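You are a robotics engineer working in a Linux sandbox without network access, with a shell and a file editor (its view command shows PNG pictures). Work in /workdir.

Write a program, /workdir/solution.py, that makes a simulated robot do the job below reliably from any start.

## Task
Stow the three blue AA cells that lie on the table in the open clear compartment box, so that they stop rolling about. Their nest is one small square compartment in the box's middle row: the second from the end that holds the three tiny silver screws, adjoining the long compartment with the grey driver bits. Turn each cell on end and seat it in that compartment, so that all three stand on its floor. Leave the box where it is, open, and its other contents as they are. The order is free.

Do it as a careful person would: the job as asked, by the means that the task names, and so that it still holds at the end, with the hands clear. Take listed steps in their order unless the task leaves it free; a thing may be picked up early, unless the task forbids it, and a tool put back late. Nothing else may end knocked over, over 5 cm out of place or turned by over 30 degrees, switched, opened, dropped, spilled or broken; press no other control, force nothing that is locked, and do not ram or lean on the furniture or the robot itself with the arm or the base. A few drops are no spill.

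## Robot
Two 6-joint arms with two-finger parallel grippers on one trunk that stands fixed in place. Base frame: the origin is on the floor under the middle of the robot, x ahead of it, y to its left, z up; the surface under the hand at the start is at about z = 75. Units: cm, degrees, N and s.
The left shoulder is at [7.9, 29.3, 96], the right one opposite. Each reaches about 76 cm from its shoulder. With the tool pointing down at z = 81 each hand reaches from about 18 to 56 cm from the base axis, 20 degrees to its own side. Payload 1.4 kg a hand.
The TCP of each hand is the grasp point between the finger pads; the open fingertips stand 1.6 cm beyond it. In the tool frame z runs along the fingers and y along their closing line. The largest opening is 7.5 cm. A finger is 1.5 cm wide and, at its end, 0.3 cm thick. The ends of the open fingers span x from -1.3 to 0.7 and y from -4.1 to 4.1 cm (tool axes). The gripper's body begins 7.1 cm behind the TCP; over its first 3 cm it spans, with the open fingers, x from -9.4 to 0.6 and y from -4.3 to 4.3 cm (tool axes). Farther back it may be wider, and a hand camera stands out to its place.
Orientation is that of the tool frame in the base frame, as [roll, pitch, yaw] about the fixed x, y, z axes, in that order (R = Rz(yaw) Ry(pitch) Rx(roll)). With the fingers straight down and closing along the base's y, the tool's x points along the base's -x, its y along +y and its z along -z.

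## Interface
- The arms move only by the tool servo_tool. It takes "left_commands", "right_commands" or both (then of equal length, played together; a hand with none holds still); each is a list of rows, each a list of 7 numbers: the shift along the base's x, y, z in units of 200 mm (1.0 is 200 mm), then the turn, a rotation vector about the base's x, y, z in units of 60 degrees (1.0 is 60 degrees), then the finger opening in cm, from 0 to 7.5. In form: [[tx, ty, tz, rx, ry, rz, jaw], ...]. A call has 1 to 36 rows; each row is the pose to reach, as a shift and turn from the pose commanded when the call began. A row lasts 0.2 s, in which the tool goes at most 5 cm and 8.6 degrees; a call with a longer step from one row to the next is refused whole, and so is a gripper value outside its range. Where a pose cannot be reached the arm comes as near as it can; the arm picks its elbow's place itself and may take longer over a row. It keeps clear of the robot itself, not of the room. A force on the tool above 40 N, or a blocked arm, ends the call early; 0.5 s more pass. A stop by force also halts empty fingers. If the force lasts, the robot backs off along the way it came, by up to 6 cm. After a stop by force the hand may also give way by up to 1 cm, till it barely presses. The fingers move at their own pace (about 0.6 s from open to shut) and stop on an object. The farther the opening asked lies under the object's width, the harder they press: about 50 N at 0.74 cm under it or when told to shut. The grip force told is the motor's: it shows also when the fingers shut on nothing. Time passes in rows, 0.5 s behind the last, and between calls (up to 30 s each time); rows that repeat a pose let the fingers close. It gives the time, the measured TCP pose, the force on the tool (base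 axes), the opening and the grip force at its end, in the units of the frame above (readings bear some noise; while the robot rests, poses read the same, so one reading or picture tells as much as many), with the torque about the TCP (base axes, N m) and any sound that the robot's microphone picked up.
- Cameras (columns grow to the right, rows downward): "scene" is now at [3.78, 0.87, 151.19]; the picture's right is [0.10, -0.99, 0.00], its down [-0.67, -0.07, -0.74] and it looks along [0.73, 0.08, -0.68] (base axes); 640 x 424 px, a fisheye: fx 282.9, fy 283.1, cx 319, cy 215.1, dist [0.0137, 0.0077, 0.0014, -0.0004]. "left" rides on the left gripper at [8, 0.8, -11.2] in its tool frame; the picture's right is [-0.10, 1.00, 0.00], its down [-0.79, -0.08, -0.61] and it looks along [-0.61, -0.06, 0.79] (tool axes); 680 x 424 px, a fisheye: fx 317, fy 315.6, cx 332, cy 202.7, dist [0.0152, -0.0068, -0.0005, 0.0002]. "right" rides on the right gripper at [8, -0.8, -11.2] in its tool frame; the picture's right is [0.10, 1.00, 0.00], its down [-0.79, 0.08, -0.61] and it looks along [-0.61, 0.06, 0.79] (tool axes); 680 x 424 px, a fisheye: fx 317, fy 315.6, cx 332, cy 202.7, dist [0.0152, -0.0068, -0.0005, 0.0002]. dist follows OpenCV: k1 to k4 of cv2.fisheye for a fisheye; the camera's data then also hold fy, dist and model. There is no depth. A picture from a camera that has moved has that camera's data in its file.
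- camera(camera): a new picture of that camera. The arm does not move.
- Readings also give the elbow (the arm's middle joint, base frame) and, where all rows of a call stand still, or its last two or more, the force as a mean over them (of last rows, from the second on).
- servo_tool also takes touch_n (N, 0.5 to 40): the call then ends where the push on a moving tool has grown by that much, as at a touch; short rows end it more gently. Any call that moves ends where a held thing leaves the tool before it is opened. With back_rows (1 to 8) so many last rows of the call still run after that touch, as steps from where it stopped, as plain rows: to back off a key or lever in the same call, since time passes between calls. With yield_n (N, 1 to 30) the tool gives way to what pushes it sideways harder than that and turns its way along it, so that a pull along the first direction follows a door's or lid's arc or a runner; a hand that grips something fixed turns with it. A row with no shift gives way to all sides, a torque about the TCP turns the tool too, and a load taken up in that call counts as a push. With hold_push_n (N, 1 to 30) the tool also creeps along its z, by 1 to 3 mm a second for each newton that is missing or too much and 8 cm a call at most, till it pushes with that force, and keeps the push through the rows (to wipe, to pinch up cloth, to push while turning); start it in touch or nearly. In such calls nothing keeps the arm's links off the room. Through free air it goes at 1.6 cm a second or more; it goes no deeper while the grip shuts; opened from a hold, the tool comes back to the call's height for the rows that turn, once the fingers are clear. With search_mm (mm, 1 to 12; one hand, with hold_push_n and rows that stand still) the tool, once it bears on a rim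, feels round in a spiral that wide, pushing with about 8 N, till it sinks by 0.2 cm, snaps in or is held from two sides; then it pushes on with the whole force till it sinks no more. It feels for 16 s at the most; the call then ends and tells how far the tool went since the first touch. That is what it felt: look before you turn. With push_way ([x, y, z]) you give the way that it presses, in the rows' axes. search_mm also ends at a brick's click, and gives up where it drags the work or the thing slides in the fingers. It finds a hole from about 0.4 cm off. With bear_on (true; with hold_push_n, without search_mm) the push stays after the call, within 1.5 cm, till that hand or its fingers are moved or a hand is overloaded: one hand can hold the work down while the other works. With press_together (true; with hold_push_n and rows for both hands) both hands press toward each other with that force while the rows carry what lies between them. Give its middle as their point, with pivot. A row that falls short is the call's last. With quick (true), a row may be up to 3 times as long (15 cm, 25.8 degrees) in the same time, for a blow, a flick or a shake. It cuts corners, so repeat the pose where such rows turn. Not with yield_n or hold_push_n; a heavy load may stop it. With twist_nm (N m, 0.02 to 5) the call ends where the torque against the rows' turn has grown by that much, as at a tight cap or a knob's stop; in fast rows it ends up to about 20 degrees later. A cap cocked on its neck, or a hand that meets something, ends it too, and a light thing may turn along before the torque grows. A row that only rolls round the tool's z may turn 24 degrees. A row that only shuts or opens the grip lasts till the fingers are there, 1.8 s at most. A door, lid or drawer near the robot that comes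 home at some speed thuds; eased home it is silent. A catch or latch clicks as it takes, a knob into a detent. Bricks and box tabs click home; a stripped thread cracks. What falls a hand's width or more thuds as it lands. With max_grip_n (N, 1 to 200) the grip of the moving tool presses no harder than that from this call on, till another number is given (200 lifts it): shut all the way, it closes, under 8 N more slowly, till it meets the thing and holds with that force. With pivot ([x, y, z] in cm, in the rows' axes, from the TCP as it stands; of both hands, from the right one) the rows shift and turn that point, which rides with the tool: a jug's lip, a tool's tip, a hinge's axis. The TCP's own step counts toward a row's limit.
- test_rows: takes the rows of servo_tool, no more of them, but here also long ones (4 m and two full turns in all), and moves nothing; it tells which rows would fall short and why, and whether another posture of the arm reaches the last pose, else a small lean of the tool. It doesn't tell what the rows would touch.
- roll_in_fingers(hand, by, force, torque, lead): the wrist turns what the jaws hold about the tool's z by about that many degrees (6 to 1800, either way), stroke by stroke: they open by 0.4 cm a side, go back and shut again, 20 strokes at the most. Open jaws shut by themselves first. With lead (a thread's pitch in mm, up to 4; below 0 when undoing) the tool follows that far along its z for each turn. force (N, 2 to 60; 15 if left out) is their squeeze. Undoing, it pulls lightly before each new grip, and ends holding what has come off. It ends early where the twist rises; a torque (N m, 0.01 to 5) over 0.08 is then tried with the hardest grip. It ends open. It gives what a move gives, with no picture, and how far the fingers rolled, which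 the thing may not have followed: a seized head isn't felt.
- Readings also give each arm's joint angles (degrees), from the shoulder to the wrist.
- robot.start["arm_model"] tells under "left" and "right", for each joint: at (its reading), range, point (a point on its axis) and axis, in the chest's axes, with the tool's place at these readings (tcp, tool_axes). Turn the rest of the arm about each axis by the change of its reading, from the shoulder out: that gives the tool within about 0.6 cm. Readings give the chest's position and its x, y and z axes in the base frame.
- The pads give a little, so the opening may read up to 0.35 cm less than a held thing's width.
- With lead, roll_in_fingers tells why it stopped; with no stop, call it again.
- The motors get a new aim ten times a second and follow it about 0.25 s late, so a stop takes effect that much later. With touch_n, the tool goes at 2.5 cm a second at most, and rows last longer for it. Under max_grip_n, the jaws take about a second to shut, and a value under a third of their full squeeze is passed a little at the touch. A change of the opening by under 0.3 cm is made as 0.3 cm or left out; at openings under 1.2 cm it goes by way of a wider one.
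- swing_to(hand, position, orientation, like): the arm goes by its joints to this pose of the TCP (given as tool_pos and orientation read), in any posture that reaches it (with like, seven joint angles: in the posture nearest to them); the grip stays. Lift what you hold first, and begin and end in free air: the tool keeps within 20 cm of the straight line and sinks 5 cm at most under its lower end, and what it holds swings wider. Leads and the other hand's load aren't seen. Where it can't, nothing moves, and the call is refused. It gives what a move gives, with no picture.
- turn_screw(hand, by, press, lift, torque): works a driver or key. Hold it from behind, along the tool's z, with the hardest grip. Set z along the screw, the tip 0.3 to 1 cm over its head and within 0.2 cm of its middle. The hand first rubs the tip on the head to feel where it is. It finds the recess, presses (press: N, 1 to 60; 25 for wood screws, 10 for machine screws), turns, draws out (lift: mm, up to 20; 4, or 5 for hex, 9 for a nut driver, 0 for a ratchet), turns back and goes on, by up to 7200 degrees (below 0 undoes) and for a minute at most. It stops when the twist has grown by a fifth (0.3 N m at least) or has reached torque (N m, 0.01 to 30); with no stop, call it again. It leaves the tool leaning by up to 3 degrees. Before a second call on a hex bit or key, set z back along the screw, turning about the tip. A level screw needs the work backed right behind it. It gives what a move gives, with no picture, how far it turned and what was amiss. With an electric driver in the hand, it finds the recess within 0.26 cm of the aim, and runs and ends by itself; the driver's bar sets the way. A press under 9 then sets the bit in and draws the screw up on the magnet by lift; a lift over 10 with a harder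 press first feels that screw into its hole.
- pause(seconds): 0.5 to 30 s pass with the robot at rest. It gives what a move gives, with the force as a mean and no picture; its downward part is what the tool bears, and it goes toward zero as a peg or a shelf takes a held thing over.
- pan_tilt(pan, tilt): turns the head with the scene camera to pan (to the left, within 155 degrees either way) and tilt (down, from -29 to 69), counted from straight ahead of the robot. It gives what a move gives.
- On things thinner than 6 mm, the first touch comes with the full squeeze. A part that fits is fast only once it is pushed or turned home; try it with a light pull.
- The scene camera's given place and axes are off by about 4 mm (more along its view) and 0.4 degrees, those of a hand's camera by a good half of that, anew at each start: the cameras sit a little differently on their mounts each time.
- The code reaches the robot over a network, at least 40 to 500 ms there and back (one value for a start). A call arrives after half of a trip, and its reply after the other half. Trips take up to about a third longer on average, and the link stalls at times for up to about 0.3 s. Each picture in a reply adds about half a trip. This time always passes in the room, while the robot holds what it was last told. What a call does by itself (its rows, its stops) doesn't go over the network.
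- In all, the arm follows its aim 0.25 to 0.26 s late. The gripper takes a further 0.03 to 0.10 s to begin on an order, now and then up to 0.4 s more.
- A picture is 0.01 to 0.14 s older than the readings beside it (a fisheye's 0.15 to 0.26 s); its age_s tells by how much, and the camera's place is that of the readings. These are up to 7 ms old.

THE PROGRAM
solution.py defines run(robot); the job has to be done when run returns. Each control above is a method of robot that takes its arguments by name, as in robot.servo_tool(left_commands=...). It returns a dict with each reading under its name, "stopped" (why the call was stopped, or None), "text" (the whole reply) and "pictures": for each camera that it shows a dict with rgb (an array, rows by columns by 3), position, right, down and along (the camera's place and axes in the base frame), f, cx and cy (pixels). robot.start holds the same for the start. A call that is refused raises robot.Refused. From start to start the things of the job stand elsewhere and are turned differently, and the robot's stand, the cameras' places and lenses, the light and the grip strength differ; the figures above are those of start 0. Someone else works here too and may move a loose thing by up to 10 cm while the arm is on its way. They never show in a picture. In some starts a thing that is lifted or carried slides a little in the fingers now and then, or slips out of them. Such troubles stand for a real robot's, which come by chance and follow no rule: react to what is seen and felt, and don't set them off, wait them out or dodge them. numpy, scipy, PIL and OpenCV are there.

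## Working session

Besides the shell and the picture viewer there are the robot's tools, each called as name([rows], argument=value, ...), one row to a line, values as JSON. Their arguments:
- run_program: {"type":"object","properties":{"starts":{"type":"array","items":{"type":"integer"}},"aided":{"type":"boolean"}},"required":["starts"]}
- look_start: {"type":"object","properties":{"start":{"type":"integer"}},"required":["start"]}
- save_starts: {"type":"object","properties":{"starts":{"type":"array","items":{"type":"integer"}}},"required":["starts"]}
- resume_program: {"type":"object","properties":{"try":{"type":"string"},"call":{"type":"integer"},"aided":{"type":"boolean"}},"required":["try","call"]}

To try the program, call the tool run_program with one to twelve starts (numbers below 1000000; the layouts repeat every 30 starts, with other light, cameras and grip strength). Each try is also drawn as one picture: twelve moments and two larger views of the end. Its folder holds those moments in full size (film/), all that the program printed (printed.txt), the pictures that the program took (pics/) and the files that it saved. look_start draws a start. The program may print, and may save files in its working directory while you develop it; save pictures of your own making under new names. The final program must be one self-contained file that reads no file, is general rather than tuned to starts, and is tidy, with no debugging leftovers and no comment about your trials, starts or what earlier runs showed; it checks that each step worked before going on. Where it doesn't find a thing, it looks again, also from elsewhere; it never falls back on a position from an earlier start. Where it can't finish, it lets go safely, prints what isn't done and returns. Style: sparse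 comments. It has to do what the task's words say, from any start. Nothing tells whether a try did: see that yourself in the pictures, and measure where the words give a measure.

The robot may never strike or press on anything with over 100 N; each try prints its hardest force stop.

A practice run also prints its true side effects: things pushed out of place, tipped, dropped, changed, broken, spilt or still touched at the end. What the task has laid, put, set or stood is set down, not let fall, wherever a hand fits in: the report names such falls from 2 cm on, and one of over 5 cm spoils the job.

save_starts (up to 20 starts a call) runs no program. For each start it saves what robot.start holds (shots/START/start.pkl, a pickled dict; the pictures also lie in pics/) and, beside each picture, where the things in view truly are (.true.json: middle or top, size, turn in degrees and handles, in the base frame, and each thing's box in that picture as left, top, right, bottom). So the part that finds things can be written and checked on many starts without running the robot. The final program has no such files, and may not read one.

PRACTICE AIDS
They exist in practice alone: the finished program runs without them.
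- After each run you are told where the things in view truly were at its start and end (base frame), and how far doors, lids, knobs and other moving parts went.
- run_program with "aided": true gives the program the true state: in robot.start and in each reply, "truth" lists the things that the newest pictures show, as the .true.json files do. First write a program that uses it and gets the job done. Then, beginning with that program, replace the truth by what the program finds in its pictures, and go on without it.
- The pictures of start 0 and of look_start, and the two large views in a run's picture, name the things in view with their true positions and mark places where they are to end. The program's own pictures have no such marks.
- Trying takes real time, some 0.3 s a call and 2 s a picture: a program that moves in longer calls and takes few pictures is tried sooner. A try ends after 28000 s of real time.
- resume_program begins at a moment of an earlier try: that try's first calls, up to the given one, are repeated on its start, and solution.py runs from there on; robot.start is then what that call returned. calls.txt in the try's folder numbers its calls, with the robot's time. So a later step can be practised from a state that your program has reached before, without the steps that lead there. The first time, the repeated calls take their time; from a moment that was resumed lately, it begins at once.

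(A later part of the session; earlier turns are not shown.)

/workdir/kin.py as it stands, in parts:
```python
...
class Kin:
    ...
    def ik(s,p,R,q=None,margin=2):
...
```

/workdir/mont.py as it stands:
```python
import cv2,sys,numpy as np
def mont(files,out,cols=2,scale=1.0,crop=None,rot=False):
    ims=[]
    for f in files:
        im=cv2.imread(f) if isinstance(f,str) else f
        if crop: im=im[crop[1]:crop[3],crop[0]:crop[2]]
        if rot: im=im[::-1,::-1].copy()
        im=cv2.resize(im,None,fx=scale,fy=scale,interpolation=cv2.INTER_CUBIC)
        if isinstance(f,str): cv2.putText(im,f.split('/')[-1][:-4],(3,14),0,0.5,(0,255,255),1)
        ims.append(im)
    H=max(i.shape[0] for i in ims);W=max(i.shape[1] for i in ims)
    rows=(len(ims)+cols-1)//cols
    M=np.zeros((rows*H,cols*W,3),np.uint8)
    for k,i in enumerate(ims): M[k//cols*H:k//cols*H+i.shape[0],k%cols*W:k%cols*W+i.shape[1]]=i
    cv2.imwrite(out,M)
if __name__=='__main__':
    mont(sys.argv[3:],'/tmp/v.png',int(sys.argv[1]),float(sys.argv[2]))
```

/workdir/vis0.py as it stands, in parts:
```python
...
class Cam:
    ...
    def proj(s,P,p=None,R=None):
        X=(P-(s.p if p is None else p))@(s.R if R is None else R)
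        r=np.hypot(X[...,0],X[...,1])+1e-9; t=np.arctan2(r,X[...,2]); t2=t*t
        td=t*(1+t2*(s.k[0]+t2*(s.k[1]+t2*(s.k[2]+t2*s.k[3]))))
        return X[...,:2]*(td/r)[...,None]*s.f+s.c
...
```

View /tmp/v.png

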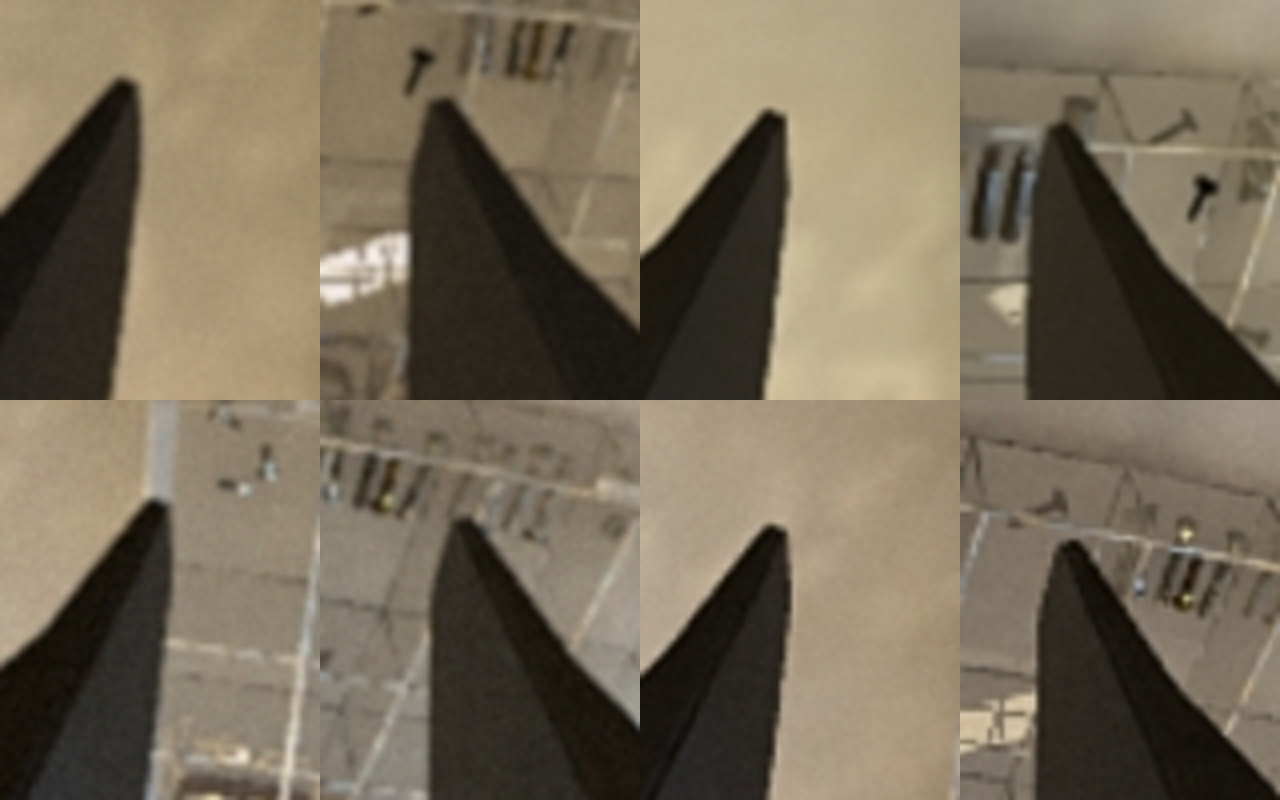

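```bash
cd /workdir; cat > t8.py <<'EOF'
from vis0 import *
np.set_printoptions(suppress=True,linewidth=200,precision=2)
def ray(c,uv):
    m=(np.asarray(uv,float)-c.c)/c.f;td=np.linalg.norm(m,axis=-1)+1e-12;t=td.copy()
    for _ in range(5): t2=t*t;t=td/(1+t2*(c.k[0]+t2*(c.k[1]+t2*(c.k[2]+t2*c.k[3]))))
    return np.concatenate([m*(np.sin(t)/td)[...,None],np.cos(t)[...,None]],-1)@c.R.T
def tip(c,P,base):
    u,v=np.round(c.proj(P)).astype(int);g=c.rgb[v-25:v+45,u-30:u+30].astype(np.float32).mean(2)
    g=cv2.resize(g,None,fx=4,fy=4,interpolation=cv2.INTER_CUBIC)
    dark=np.percentile(g[-60:],25);light=np.median(g[:100]);m=(g<dark+0.45*(light-dark)).astype(np.uint8)
    m=cv2.morphologyEx(m,cv2.MORPH_OPEN,np.ones((5,5),np.uint8))
    n,lab=cv2.connectedComponents(m);k=np.bincount(lab[-1][lab[-1]>0]).argmax();ys,xs=np.nonzero(lab==k)
    top=ys.min();return np.array([xs[ys<top+20].mean(),top-.5])/4-.375+[u-30,v-25]
for h in ('left','right'):
    out=[]
    for s in range(30):
        st=pickle.load(open(f'shots/{s}/start.pkl','rb'));c=Cam(st['pictures'][h])
        tp=np.array(st[h+'_tool_pos']);tR=Rot.from_euler('xyz',st[h+'_orientation'],degrees=True).as_matrix();w=st[h+'_opening']
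        c.p=(c.p-tp)@tR;c.R=tR.T@c.R
        P=np.array([[.6,-w/2-.15,1.6],[.6,w/2+.15,1.6]]);r=ray(c,[tip(c,p,None) for p in P])
        A=np.vstack([np.eye(3)-np.outer(a,a) for a in r]);b=np.concatenate([(np.eye(3)-np.outer(a,a))@(p-c.p) for a,p in zip(r,P)])
        x=np.linalg.lstsq(A,b,rcond=None)[0];out.append(np.r_[x,np.linalg.norm(A@x-b),c.p,w])
    out=np.array(out);print(h);print(out[:12]);print(np.median(out,0),out.mean(0),out.std(0))
EOF
python3 t8.py
```

```text
left
[[  0.24   0.35   0.1    0.01   7.88   0.67 -11.12   7.49]
 [ -0.24   0.11   0.48   0.01   7.87   0.76 -11.13   7.5 ]
 [ -0.21  -0.13   0.21   0.     8.03   0.86 -11.14   7.49]
 [ -0.15   0.07   0.08   0.01   7.89   0.88 -11.14   7.49]
 [ -0.01   0.26  -0.15   0.01   7.84   0.71 -11.13   7.51]
 [ -0.12  -0.05   0.05   0.11   7.9    0.69 -11.15   7.49]
 [ -0.14   0.1   -0.11   0.01   7.97   0.68 -11.14   7.49]
 [ -0.01   0.01   0.42   0.01   8.02   0.76 -11.18   7.51]
 [ -0.27   0.17   0.26   0.     8.     0.71 -11.17   7.5 ]
 [ -0.06   0.13   0.2    0.01   8.06   0.79 -11.13   7.51]
 [ -0.07   0.01   0.24   0.01   7.87   0.82 -11.16   7.5 ]
 [ -0.06  -0.04   0.18   0.01   7.89   0.82 -11.17   7.49]]
[ -0.1    0.04   0.1    0.01   7.95   0.74 -11.14   7.5 ] [ -0.06   0.08   0.02   0.04   7.96   0.75 -11.14   7.5 ] [0.32 0.22 0.55 0.09 0.08 0.06 0.02 0.01]
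right
[[ -0.5    0.26   0.5    0.01   7.95  -0.9  -11.23   7.49]
 [ -0.22  -0.02   0.09   0.01   7.89  -0.81 -11.17   7.5 ]
 [  0.06   0.16   0.09   0.02   7.95  -0.71 -11.2    7.49]
 [  0.2    0.14   0.03   0.06   7.85  -0.73 -11.19   7.49]
 [ -0.06  -0.06   0.14   0.01   7.89  -0.87 -11.24   7.51]
 [  0.05   0.16  -0.07   0.04   7.98  -0.87 -11.22   7.49]
 [ -0.16   0.12   0.27   0.03   8.    -0.84 -11.23   7.49]
 [ -0.26  -0.26   0.44   0.     8.04  -0.74 -11.22   7.51]
 [ -0.14   0.04   0.1    0.     8.01  -0.8  -11.21   7.5 ]
 [ -0.58   0.08   0.36   0.01   8.05  -0.74 -11.22   7.51]
 [  0.15   0.14  -0.11   0.01   7.88  -0.8  -11.22   7.5 ]
 [ -0.08   0.1    0.21   0.     7.91  -0.77 -11.19   7.49]]
[ -0.07   0.12   0.12   0.01   7.97  -0.79 -11.21   7.5 ] [ -0.08   0.09   0.15   0.01   7.96  -0.79 -11.21   7.5 ] [0.24 0.15 0.21 0.01 0.07 0.06 0.02 0.01]
```

```bash
cd /workdir; cat > t9.py <<'EOF'
from kin import *
import json
np.set_printoptions(suppress=True,linewidth=200,precision=1)
def tool(yaw,tilt,roll=0): return Rot.from_euler('ZXY',[yaw,roll,180-tilt],degrees=True).as_matrix()
def margin(k,p,R):
    q,e=k.ik(np.array(p,float),R);return -1 if e>0.05 else min((q-k.rng[:,0]).min(),(k.rng[:,1]-q).min(),q[2]-15)
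for s in range(30):
    st=pickle.load(open(f'shots/{s}/start.pkl','rb'));T=json.load(open(f'shots/{s}/pics/000_scene.true.json'))['things']
    G=[t for t in T if t['name']=='spare compartment'][0]['top'];B=np.array([G[0]-1.2,G[1]+6.55]);line=''
    for t in T:
        if t['name']!='aa battery': continue
        c=np.array(t['centre']);h='left' if c[1]>B[1] else 'right';k=Kin(st,h);best=None
        for cost,yaw,tilt,roll in sorted((abs(ti)/20+abs(ro)/8,ya,ti,ro) for ya in (t['yaw'],t['yaw']+180) for ti in (0,10,20,30,40,-10,-20,-30) for ro in (0,8,-8,16,-16,24,-24)):
            R=tool(yaw,tilt,roll)
            if margin(k,c+[0,0,1],R)>5 and margin(k,c+[0,0,6],R)>5: best=(yaw,tilt,roll);break
        line+=' %s %s %s |'%(h[0],c[:2],best)
    print(s,B,line)
EOF
time python3 t9.py
```

```text
0 [46.8 -0. ]  l [39.  33.8] (122.0, 0, 0) | r [ 50.1 -25.8] (69.0, 0, 0) | l [49.6 17.4] (-69.0, 0, 0) |
1 [ 46.7 -10.1]  l [49.3 12.8] (329.0, 0, 0) | r [ 49.3 -45.3] (86.0, 0, 0) | l [31.5  4. ] (-93.0, 0, 0) |
2 [51.7 -5. ]  l [54.3 24.3] (-29.0, 10, 0) | r [ 56. -29.] (-55.0, 10, 0) | l [40.1 21. ] (93.0, 0, 0) |
3 [51.7 -5. ]  l [64.6 20. ] (341.0, 30, 0) | r [ 36.8 -29.4] (-66.0, 0, 0) | l [37.   8.3] (301.0, 0, 0) |
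4 [ 46.7 -10.1]  l [57.6 19.3] (-20.0, 20, 0) | r [ 32.3 -38.2] (317.0, 0, 0) | l [38.4  8. ] (-62.0, 0, 0) |
5 [51.7 -5. ]  l [61.  16.2] (291.0, 30, 0) | r [ 53.  -31.7] (-13.0, 0, 0) | l [48.1 26.4] (353.0, 0, 0) |
6 [51.7 -5. ]  l [56.2 23.1] (11.0, 10, 0) | r [ 43.2 -23.8] (63.0, 0, 0) | l [43.3 23.7] (71.0, 0, 0) |
7 [46.8 -0. ]  l [54.  26.1] (49.0, 0, 0) | r [ 53.  -32.2] (23.0, 0, 0) | l [34.6 32.7] (40.0, 0, 0) |
8 [41.7 -5. ]  l [41.1 24.9] (-27.0, 0, 0) | r [ 28.3 -20.8] (333.0, 0, 0) | l [41. 13.] (291.0, 0, 0) |
9 [51.7 -5. ]  l [40.  26.8] (36.0, 0, 0) | r [ 57.6 -31.6] (24.0, 10, 0) | l [51.6 19.2] (-126.0, 0, 0) |
10 [41.8 -0. ]  l [37.2 29.5] (-52.0, 0, 0) | r [ 28.3 -20.8] (81.0, 0, 0) | l [44.3 27.1] (332.0, 0, 0) |
11 [51.7 -5. ]  l [56.4 20.7] (1.0, 10, 0) | r [ 55.6 -25.1] (-85.0, 0, 0) | l [42.8 10.9] (-2.0, 0, 0) |
12 [51.7 -5. ]  l [56.6 15.7] (12.0, 20, 0) | r [ 59.7 -34.1] (112.0, 0, 0) | l [41.6 14.3] (95.0, 0, 0) |
13 [46.8 -0. ]  l [45.2 31.7] (-7.0, 0, 0) | r [ 53.9 -29. ] (308.0, 0, 0) | l [34.  19.8] (-135.0, 0, 0) |
14 [ 46.7 -10.1]  l [39.7 24.5] (103.0, 0, 0) | r [ 44.5 -37. ] (315.0, 0, 0) | l [34.1 23. ] (23.0, 0, 0) |
15 [46.7 -5. ]  l [31.9 11.4] (310.0, 0, 0) | r [ 58.  -31.7] (92.0, 0, 0) | l [50.4 13.6] (336.0, 0, 0) |
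16 [ 46.7 -10.1]  l [43.2  8.3] (-112.0, 0, 0) | r [ 52.6 -42.8] (43.0, 0, 0) | l [42.8 15.6] (-134.0, 0, 0) |
17 [41.7 -5. ]  l [43. 29.] (9.0, 0, 0) | r [ 52.  -21.8] (-29.0, 0, 0) | l [34.9 26.4] (1.0, 0, 0) |
18 [ 51.7 -10.1]  l [51.6 15. ] (-67.0, 0, 0) | r [ 48.8 -26.4] (358.0, 0, 0) | l [41.4  9.6] (-39.0, 0, 0) |
19 [46.8 -0. ]  l [50.1 29.9] (-71.0, 0, 0) | r [ 36.3 -22.8] (7.0, 0, 0) | l [42.6 32. ] (-2.0, 0, 0) |
20 [ 46.7 -10.1]  l [43.8  8.4] (331.0, 0, 0) | r [ 50.3 -35.2] (53.0, 0, 0) | l [38. 23.] (13.0, 0, 0) |
21 [ 46.7 -10.1]  l [43.3 15.1] (341.0, 0, 0) | r [ 47.1 -27.2] (-76.0, 0, 0) | l [36.2 20.2] (-129.0, 0, 0) |
22 [41.7 -5. ]  l [48.  22.1] (-95.0, 0, 0) | r [ 47.4 -22. ] (316.0, 0, 0) | l [28.9 29.6] (-115.0, 0, 0) |
23 [41.7 -5. ]  l [42.6 22.6] (-25.0, 0, 0) | r [ 38.3 -27.5] (341.0, 0, 0) | l [32.9 30. ] (7.0, 0, 0) |
24 [ 41.7 -10.1]  l [46.4 17.4] (300.0, 0, 0) | r [ 37.9 -33.7] (-8.0, 0, 0) | l [28.2 18. ] (-74.0, 0, 0) |
25 [46.7 -5. ]  l [56.9 20.6] (298.0, 10, 0) | r [ 38.3 -29. ] (-83.0, 0, 0) | l [37.5 13.2] (339.0, 0, 0) |
26 [46.8 -0. ]  l [49.9 23.3] (-35.0, 0, 0) | r [ 45.  -35.8] (59.0, 0, 0) | l [40.7 22.8] (309.0, 0, 0) |
27 [ 51.7 -10.1]  l [54.   6.4] (31.0, 20, 0) | r [ 36.3 -37.4] (-89.0, 0, 0) | l [39.8 14.4] (-143.0, 0, 0) |
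28 [51.7 -5. ]  l [55.6 16.2] (343.0, 10, 0) | r [ 45.4 -23.6] (-38.0, 0, 0) | l [49.1 16.8] (-82.0, 0, 0) |
29 [46.8 -0. ]  l [54.  17.8] (25.0, 10, 0) | r [ 47.3 -20.1] (-35.0, 0, 0) | l [33.  18.6] (65.0, 0, 0) |
real	0m1.563s
user	0m1.691s
sys	0m0.072s
```

```bash
cd /workdir; python3 - <<'EOF'
import json,numpy as np
for s in (24,):
    T=json.load(open(f'shots/{s}/pics/000_scene.true.json'))['things']
    G=[t for t in T if t['name']=='spare compartment'][0]['top'];B=np.array([G[0]-1.2,G[1]+6.55,75]);print(B)
    for t in T:
        c=np.array(t.get('centre',t.get('top')))-B
        if abs(c[0])<9 and abs(c[1])<13.2 and 'box' not in t['name'] or c[0]>45: continue
        print(t['name'],c.round(1),t['size'],t.get('yaw'),t.get('foot_top_z'))
EOF
python3 mont.py 1 2 runs/004_start2/pics/*scene.png; ls runs/004_start2/pics/*scene.png; python3 mont.py 1 2 $(ls runs/004_start2/pics/*scene.png | tail -1)
```

```text
[ 41.7  -10.05  75.  ]
aa battery [ 4.7 27.4  0.7] [5.0, 1.4, 1.5] 120.0 [75.0, 76.4]
aa battery [ -3.8 -23.7   0.7] [5.0, 1.4, 1.5] -8.0 [75.0, 76.4]
aa battery [-13.5  28.    0.7] [5.0, 1.4, 1.5] -74.0 [75.0, 76.4]
compartment box [0.1 0.1 1.9] [26.4, 18.0, 3.9] 90.0 [75.0, 78.9]
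runs/004_start2/pics/000_scene.png
runs/004_start2/pics/006_scene.png
```

View /tmp/v.png

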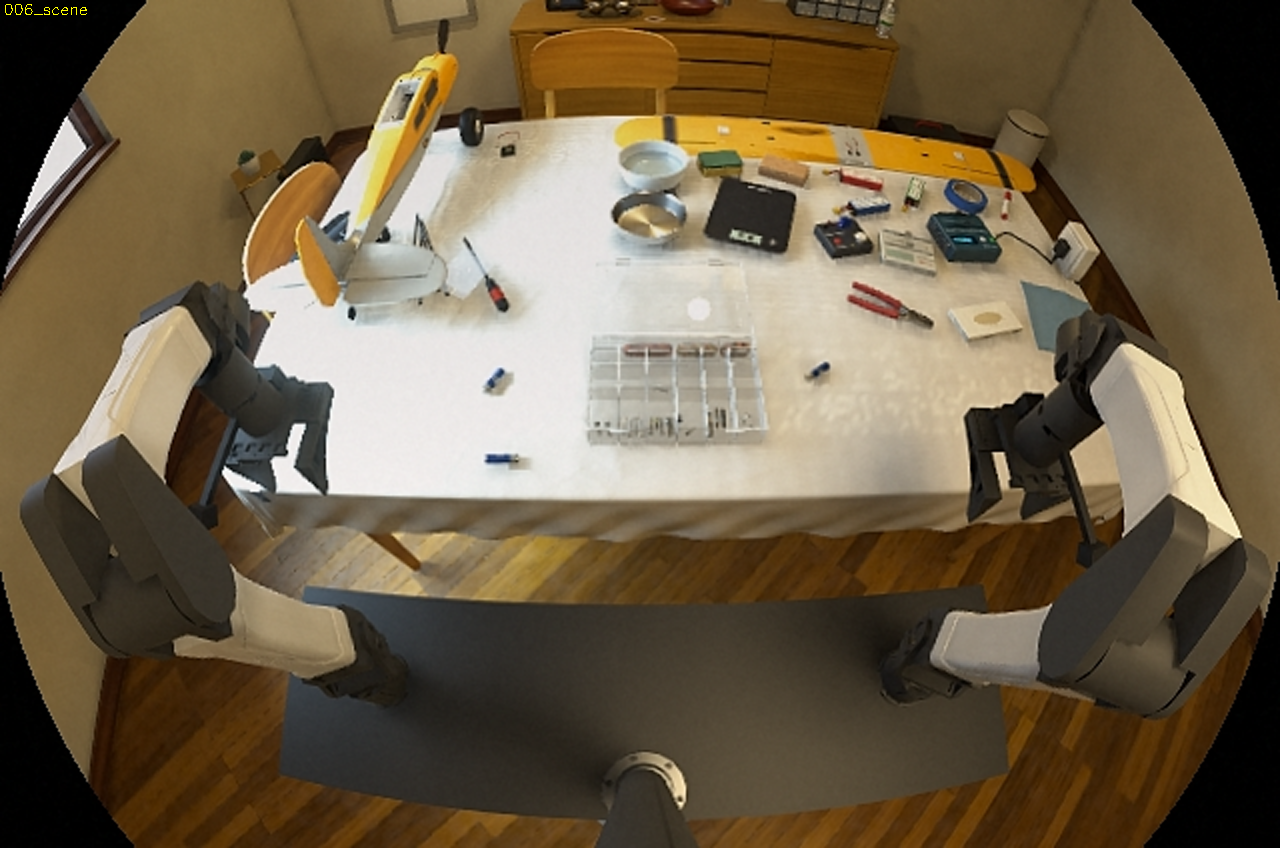

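```bash
cd /workdir; cat > t10.py <<'EOF'
from t8 import ray,Cam,pickle,np
import json
log=pickle.load(open('runs/004_start2/log.pkl','rb'));c=Cam(log[0][1]);print(c.p)
def at(uv,z): r=ray(c,np.array(uv)/2);return (c.p+r*(z-c.p[2])/r[2]).round(1)
for z in (75,85,89):
    print(z,'plate',at([640,603],z),at([305,587],z),at([980,587],z),'pole',at([645,785],z),'armbase',at([385,680],z),at([905,685],z))
print('table',at([640,497],75),at([300,492],75),at([1000,487],75))
for n,uv in dict(screwdriver=[503,310],tail=[350,318],pliers=[848,298],pl2=[933,326],card=[965,340],cloth=[1040,350],lid=[670,262]).items(): print(n,at(uv,75)-[51.8,-5,0])
print('tailplane',at([440,285],82)-[51.8,-5,0],at([330,305],90)-[51.8,-5,0])
st=pickle.load(open('shots/2/start.pkl','rb'));print(st['arm_model']['right']['point'])
EOF
sed -i 's/^for h in (.left.,.right.):/for h in ((\x27left\x27,\x27right\x27) if __name__==\x27__main__\x27 else ()):/' t8.py; python3 t10.py; python3 mont.py 2 1 runs/007_start1/pics/0{06,12,24,30}_right.png
```

```text
[  2.14   0.02 148.86]
75 plate [18.7 -0.2 75. ] [18.1 49.2 75. ] [ 18.2 -50.7  75. ] pole [-5.  -0.9 75. ] armbase [ 6.3 33.9 75. ] [  5.5 -35.8  75. ]
85 plate [16.5 -0.2 85. ] [16.  42.5 85. ] [ 16.1 -43.8  85. ] pole [-4.1 -0.7 85. ] armbase [ 5.7 29.3 85. ] [  5.1 -31.   85. ]
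89 plate [15.6 -0.2 89. ] [15.1 39.8 89. ] [ 15.2 -41.1  89. ] pole [-3.7 -0.7 89. ] armbase [ 5.5 27.5 89. ] [  4.9 -29.   89. ]
table [34.  -0.2 75. ] [33.4 54.1 75. ] [ 34.4 -59.1  75. ]
screwdriver [17.9 29.3 75. ]
tail [17.8 60.3 75. ]
pliers [ 22.  -34.3  75. ]
pl2 [ 16.2 -50.8  75. ]
card [ 13.2 -57.2  75. ]
cloth [ 12.1 -76.   75. ]
lid [29.9 -0.8 75. ]
tailplane [18.  39.4 82. ] [ 7.2 53.9 90. ]
[[6.0, -30.0, -4.09], [7.49, -28.67, 0.0], [7.49, -28.67, 0.0], [11.46, -25.15, 25.86], [30.3, -8.4, 26.62], [33.24, -5.8, 19.2], [30.26, -8.42, 15.69]]
```

View /tmp/v.png

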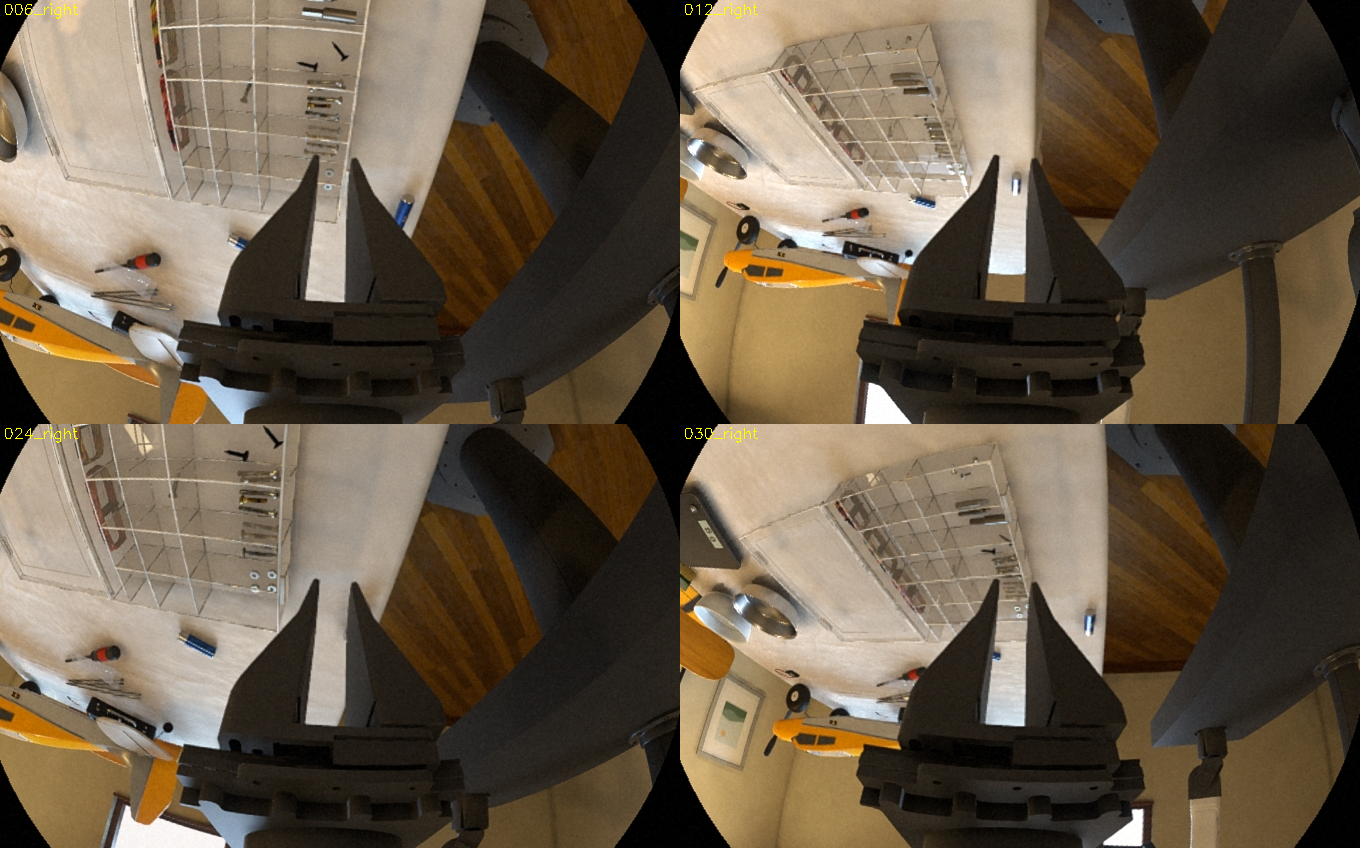

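```bash
cd /workdir; cat > t11.py <<'EOF'
from t8 import *
import json
ims=[]
for s in range(30):
    st=pickle.load(open(f'shots/{s}/start.pkl','rb'));best=None
    for h in ('left','right'):
        c=Cam(st['pictures'][h])
        for t in json.load(open(f'shots/{s}/pics/000_{h}.true.json'))['things']:
            if t['name']=='aa battery' and 'box' in t:
                d=np.linalg.norm(c.p-t['centre']);b=t['box']
                if best is None or d<best[0]: best=(d,c,b,t)
    if best is None: continue
    d,c,b,t=best;u,v=(b[0]+b[2])//2,(b[1]+b[3])//2
    im=np.pad(c.rgb[...,::-1],((40,40),(40,40),(0,0)))[v:v+80,u:u+80];im=cv2.resize(im,None,fx=2.5,fy=2.5,interpolation=cv2.INTER_CUBIC)
    a=np.array([np.cos(np.radians(t['yaw'])),np.sin(np.radians(t['yaw'])),0]);e=c.proj(t['centre']+a)-c.proj(np.array(t['centre']));e=e/np.linalg.norm(e)*90+100
    cv2.circle(im,(int(e[0]),int(e[1])),3,(0,0,255),-1);cv2.putText(im,str(s),(3,14),0,.5,(0,0,0));ims.append(im)
mont(ims,'/tmp/v.png',6)
EOF
python3 t11.py
```

```text
Traceback (most recent call last):
  File "/workdir/t11.py", line 14, in <module>
    im=np.pad(c.rgb[...,::-1],((40,40),(40,40),(0,0)))[v:v+80,u:u+80];im=cv2.resize(im,None,fx=2.5,fy=2.5,interpolation=cv2.INTER_CUBIC)
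                                                                         ~~~~~~~~~~^^^^^^^^^^^^^^^^^^^^^^^^^^^^^^^^^^^^^^^^^^^^^^^^^^^^^
cv2.error: OpenCV(4.12.0) /io/opencv/modules/imgproc/src/resize.cpp:4208: error: (-215:Assertion failed) !ssize.empty() in function 'resize'
```

View /tmp/v.png

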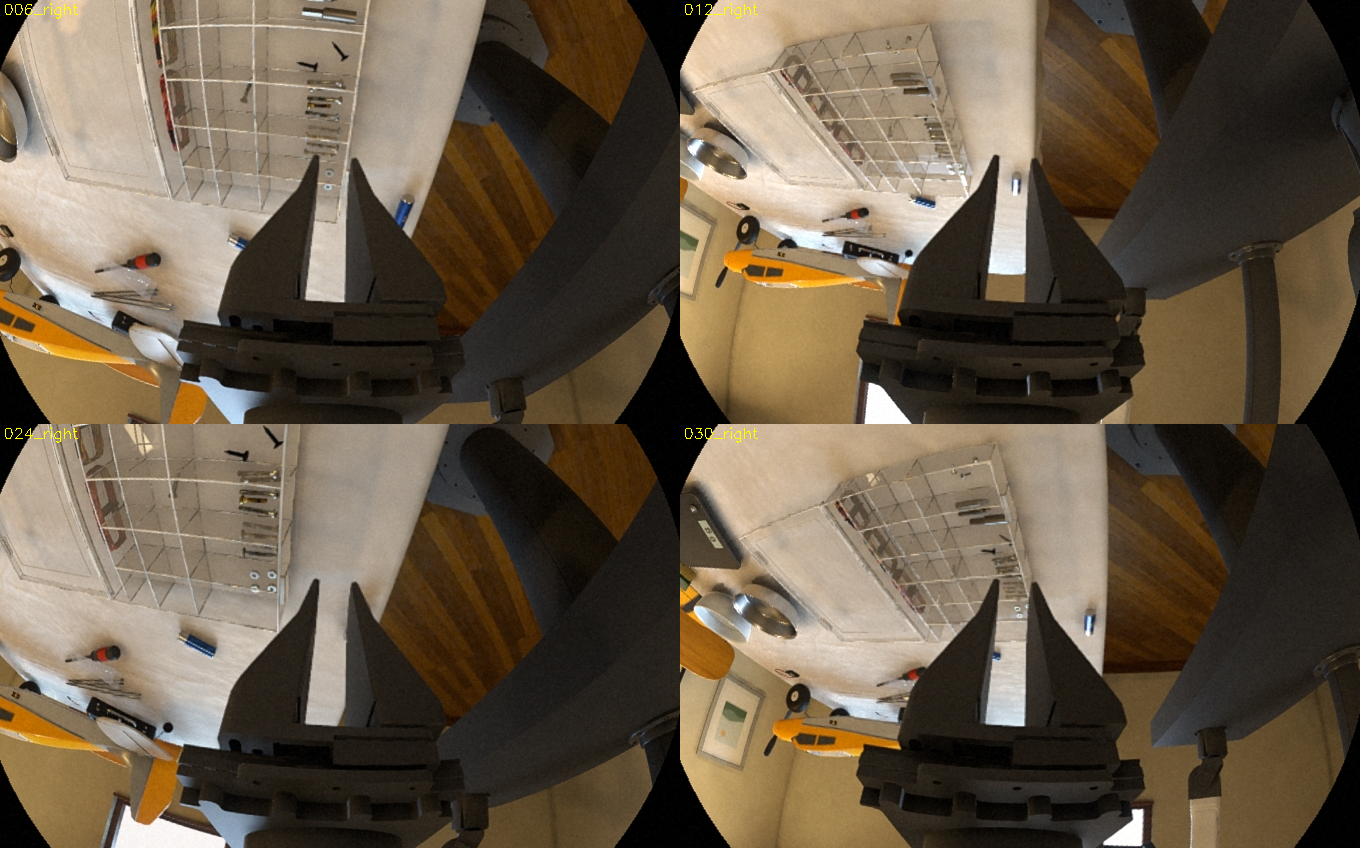

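```bash
cd /workdir; sed -i "s/if best is None or d<best\[0\]:/if 0<b[0] and b[2]<680 and 0<b[1] and b[3]<424 and (best is None or d<best[0]):/" t11.py; python3 t11.py
```

```text
(no output)
```

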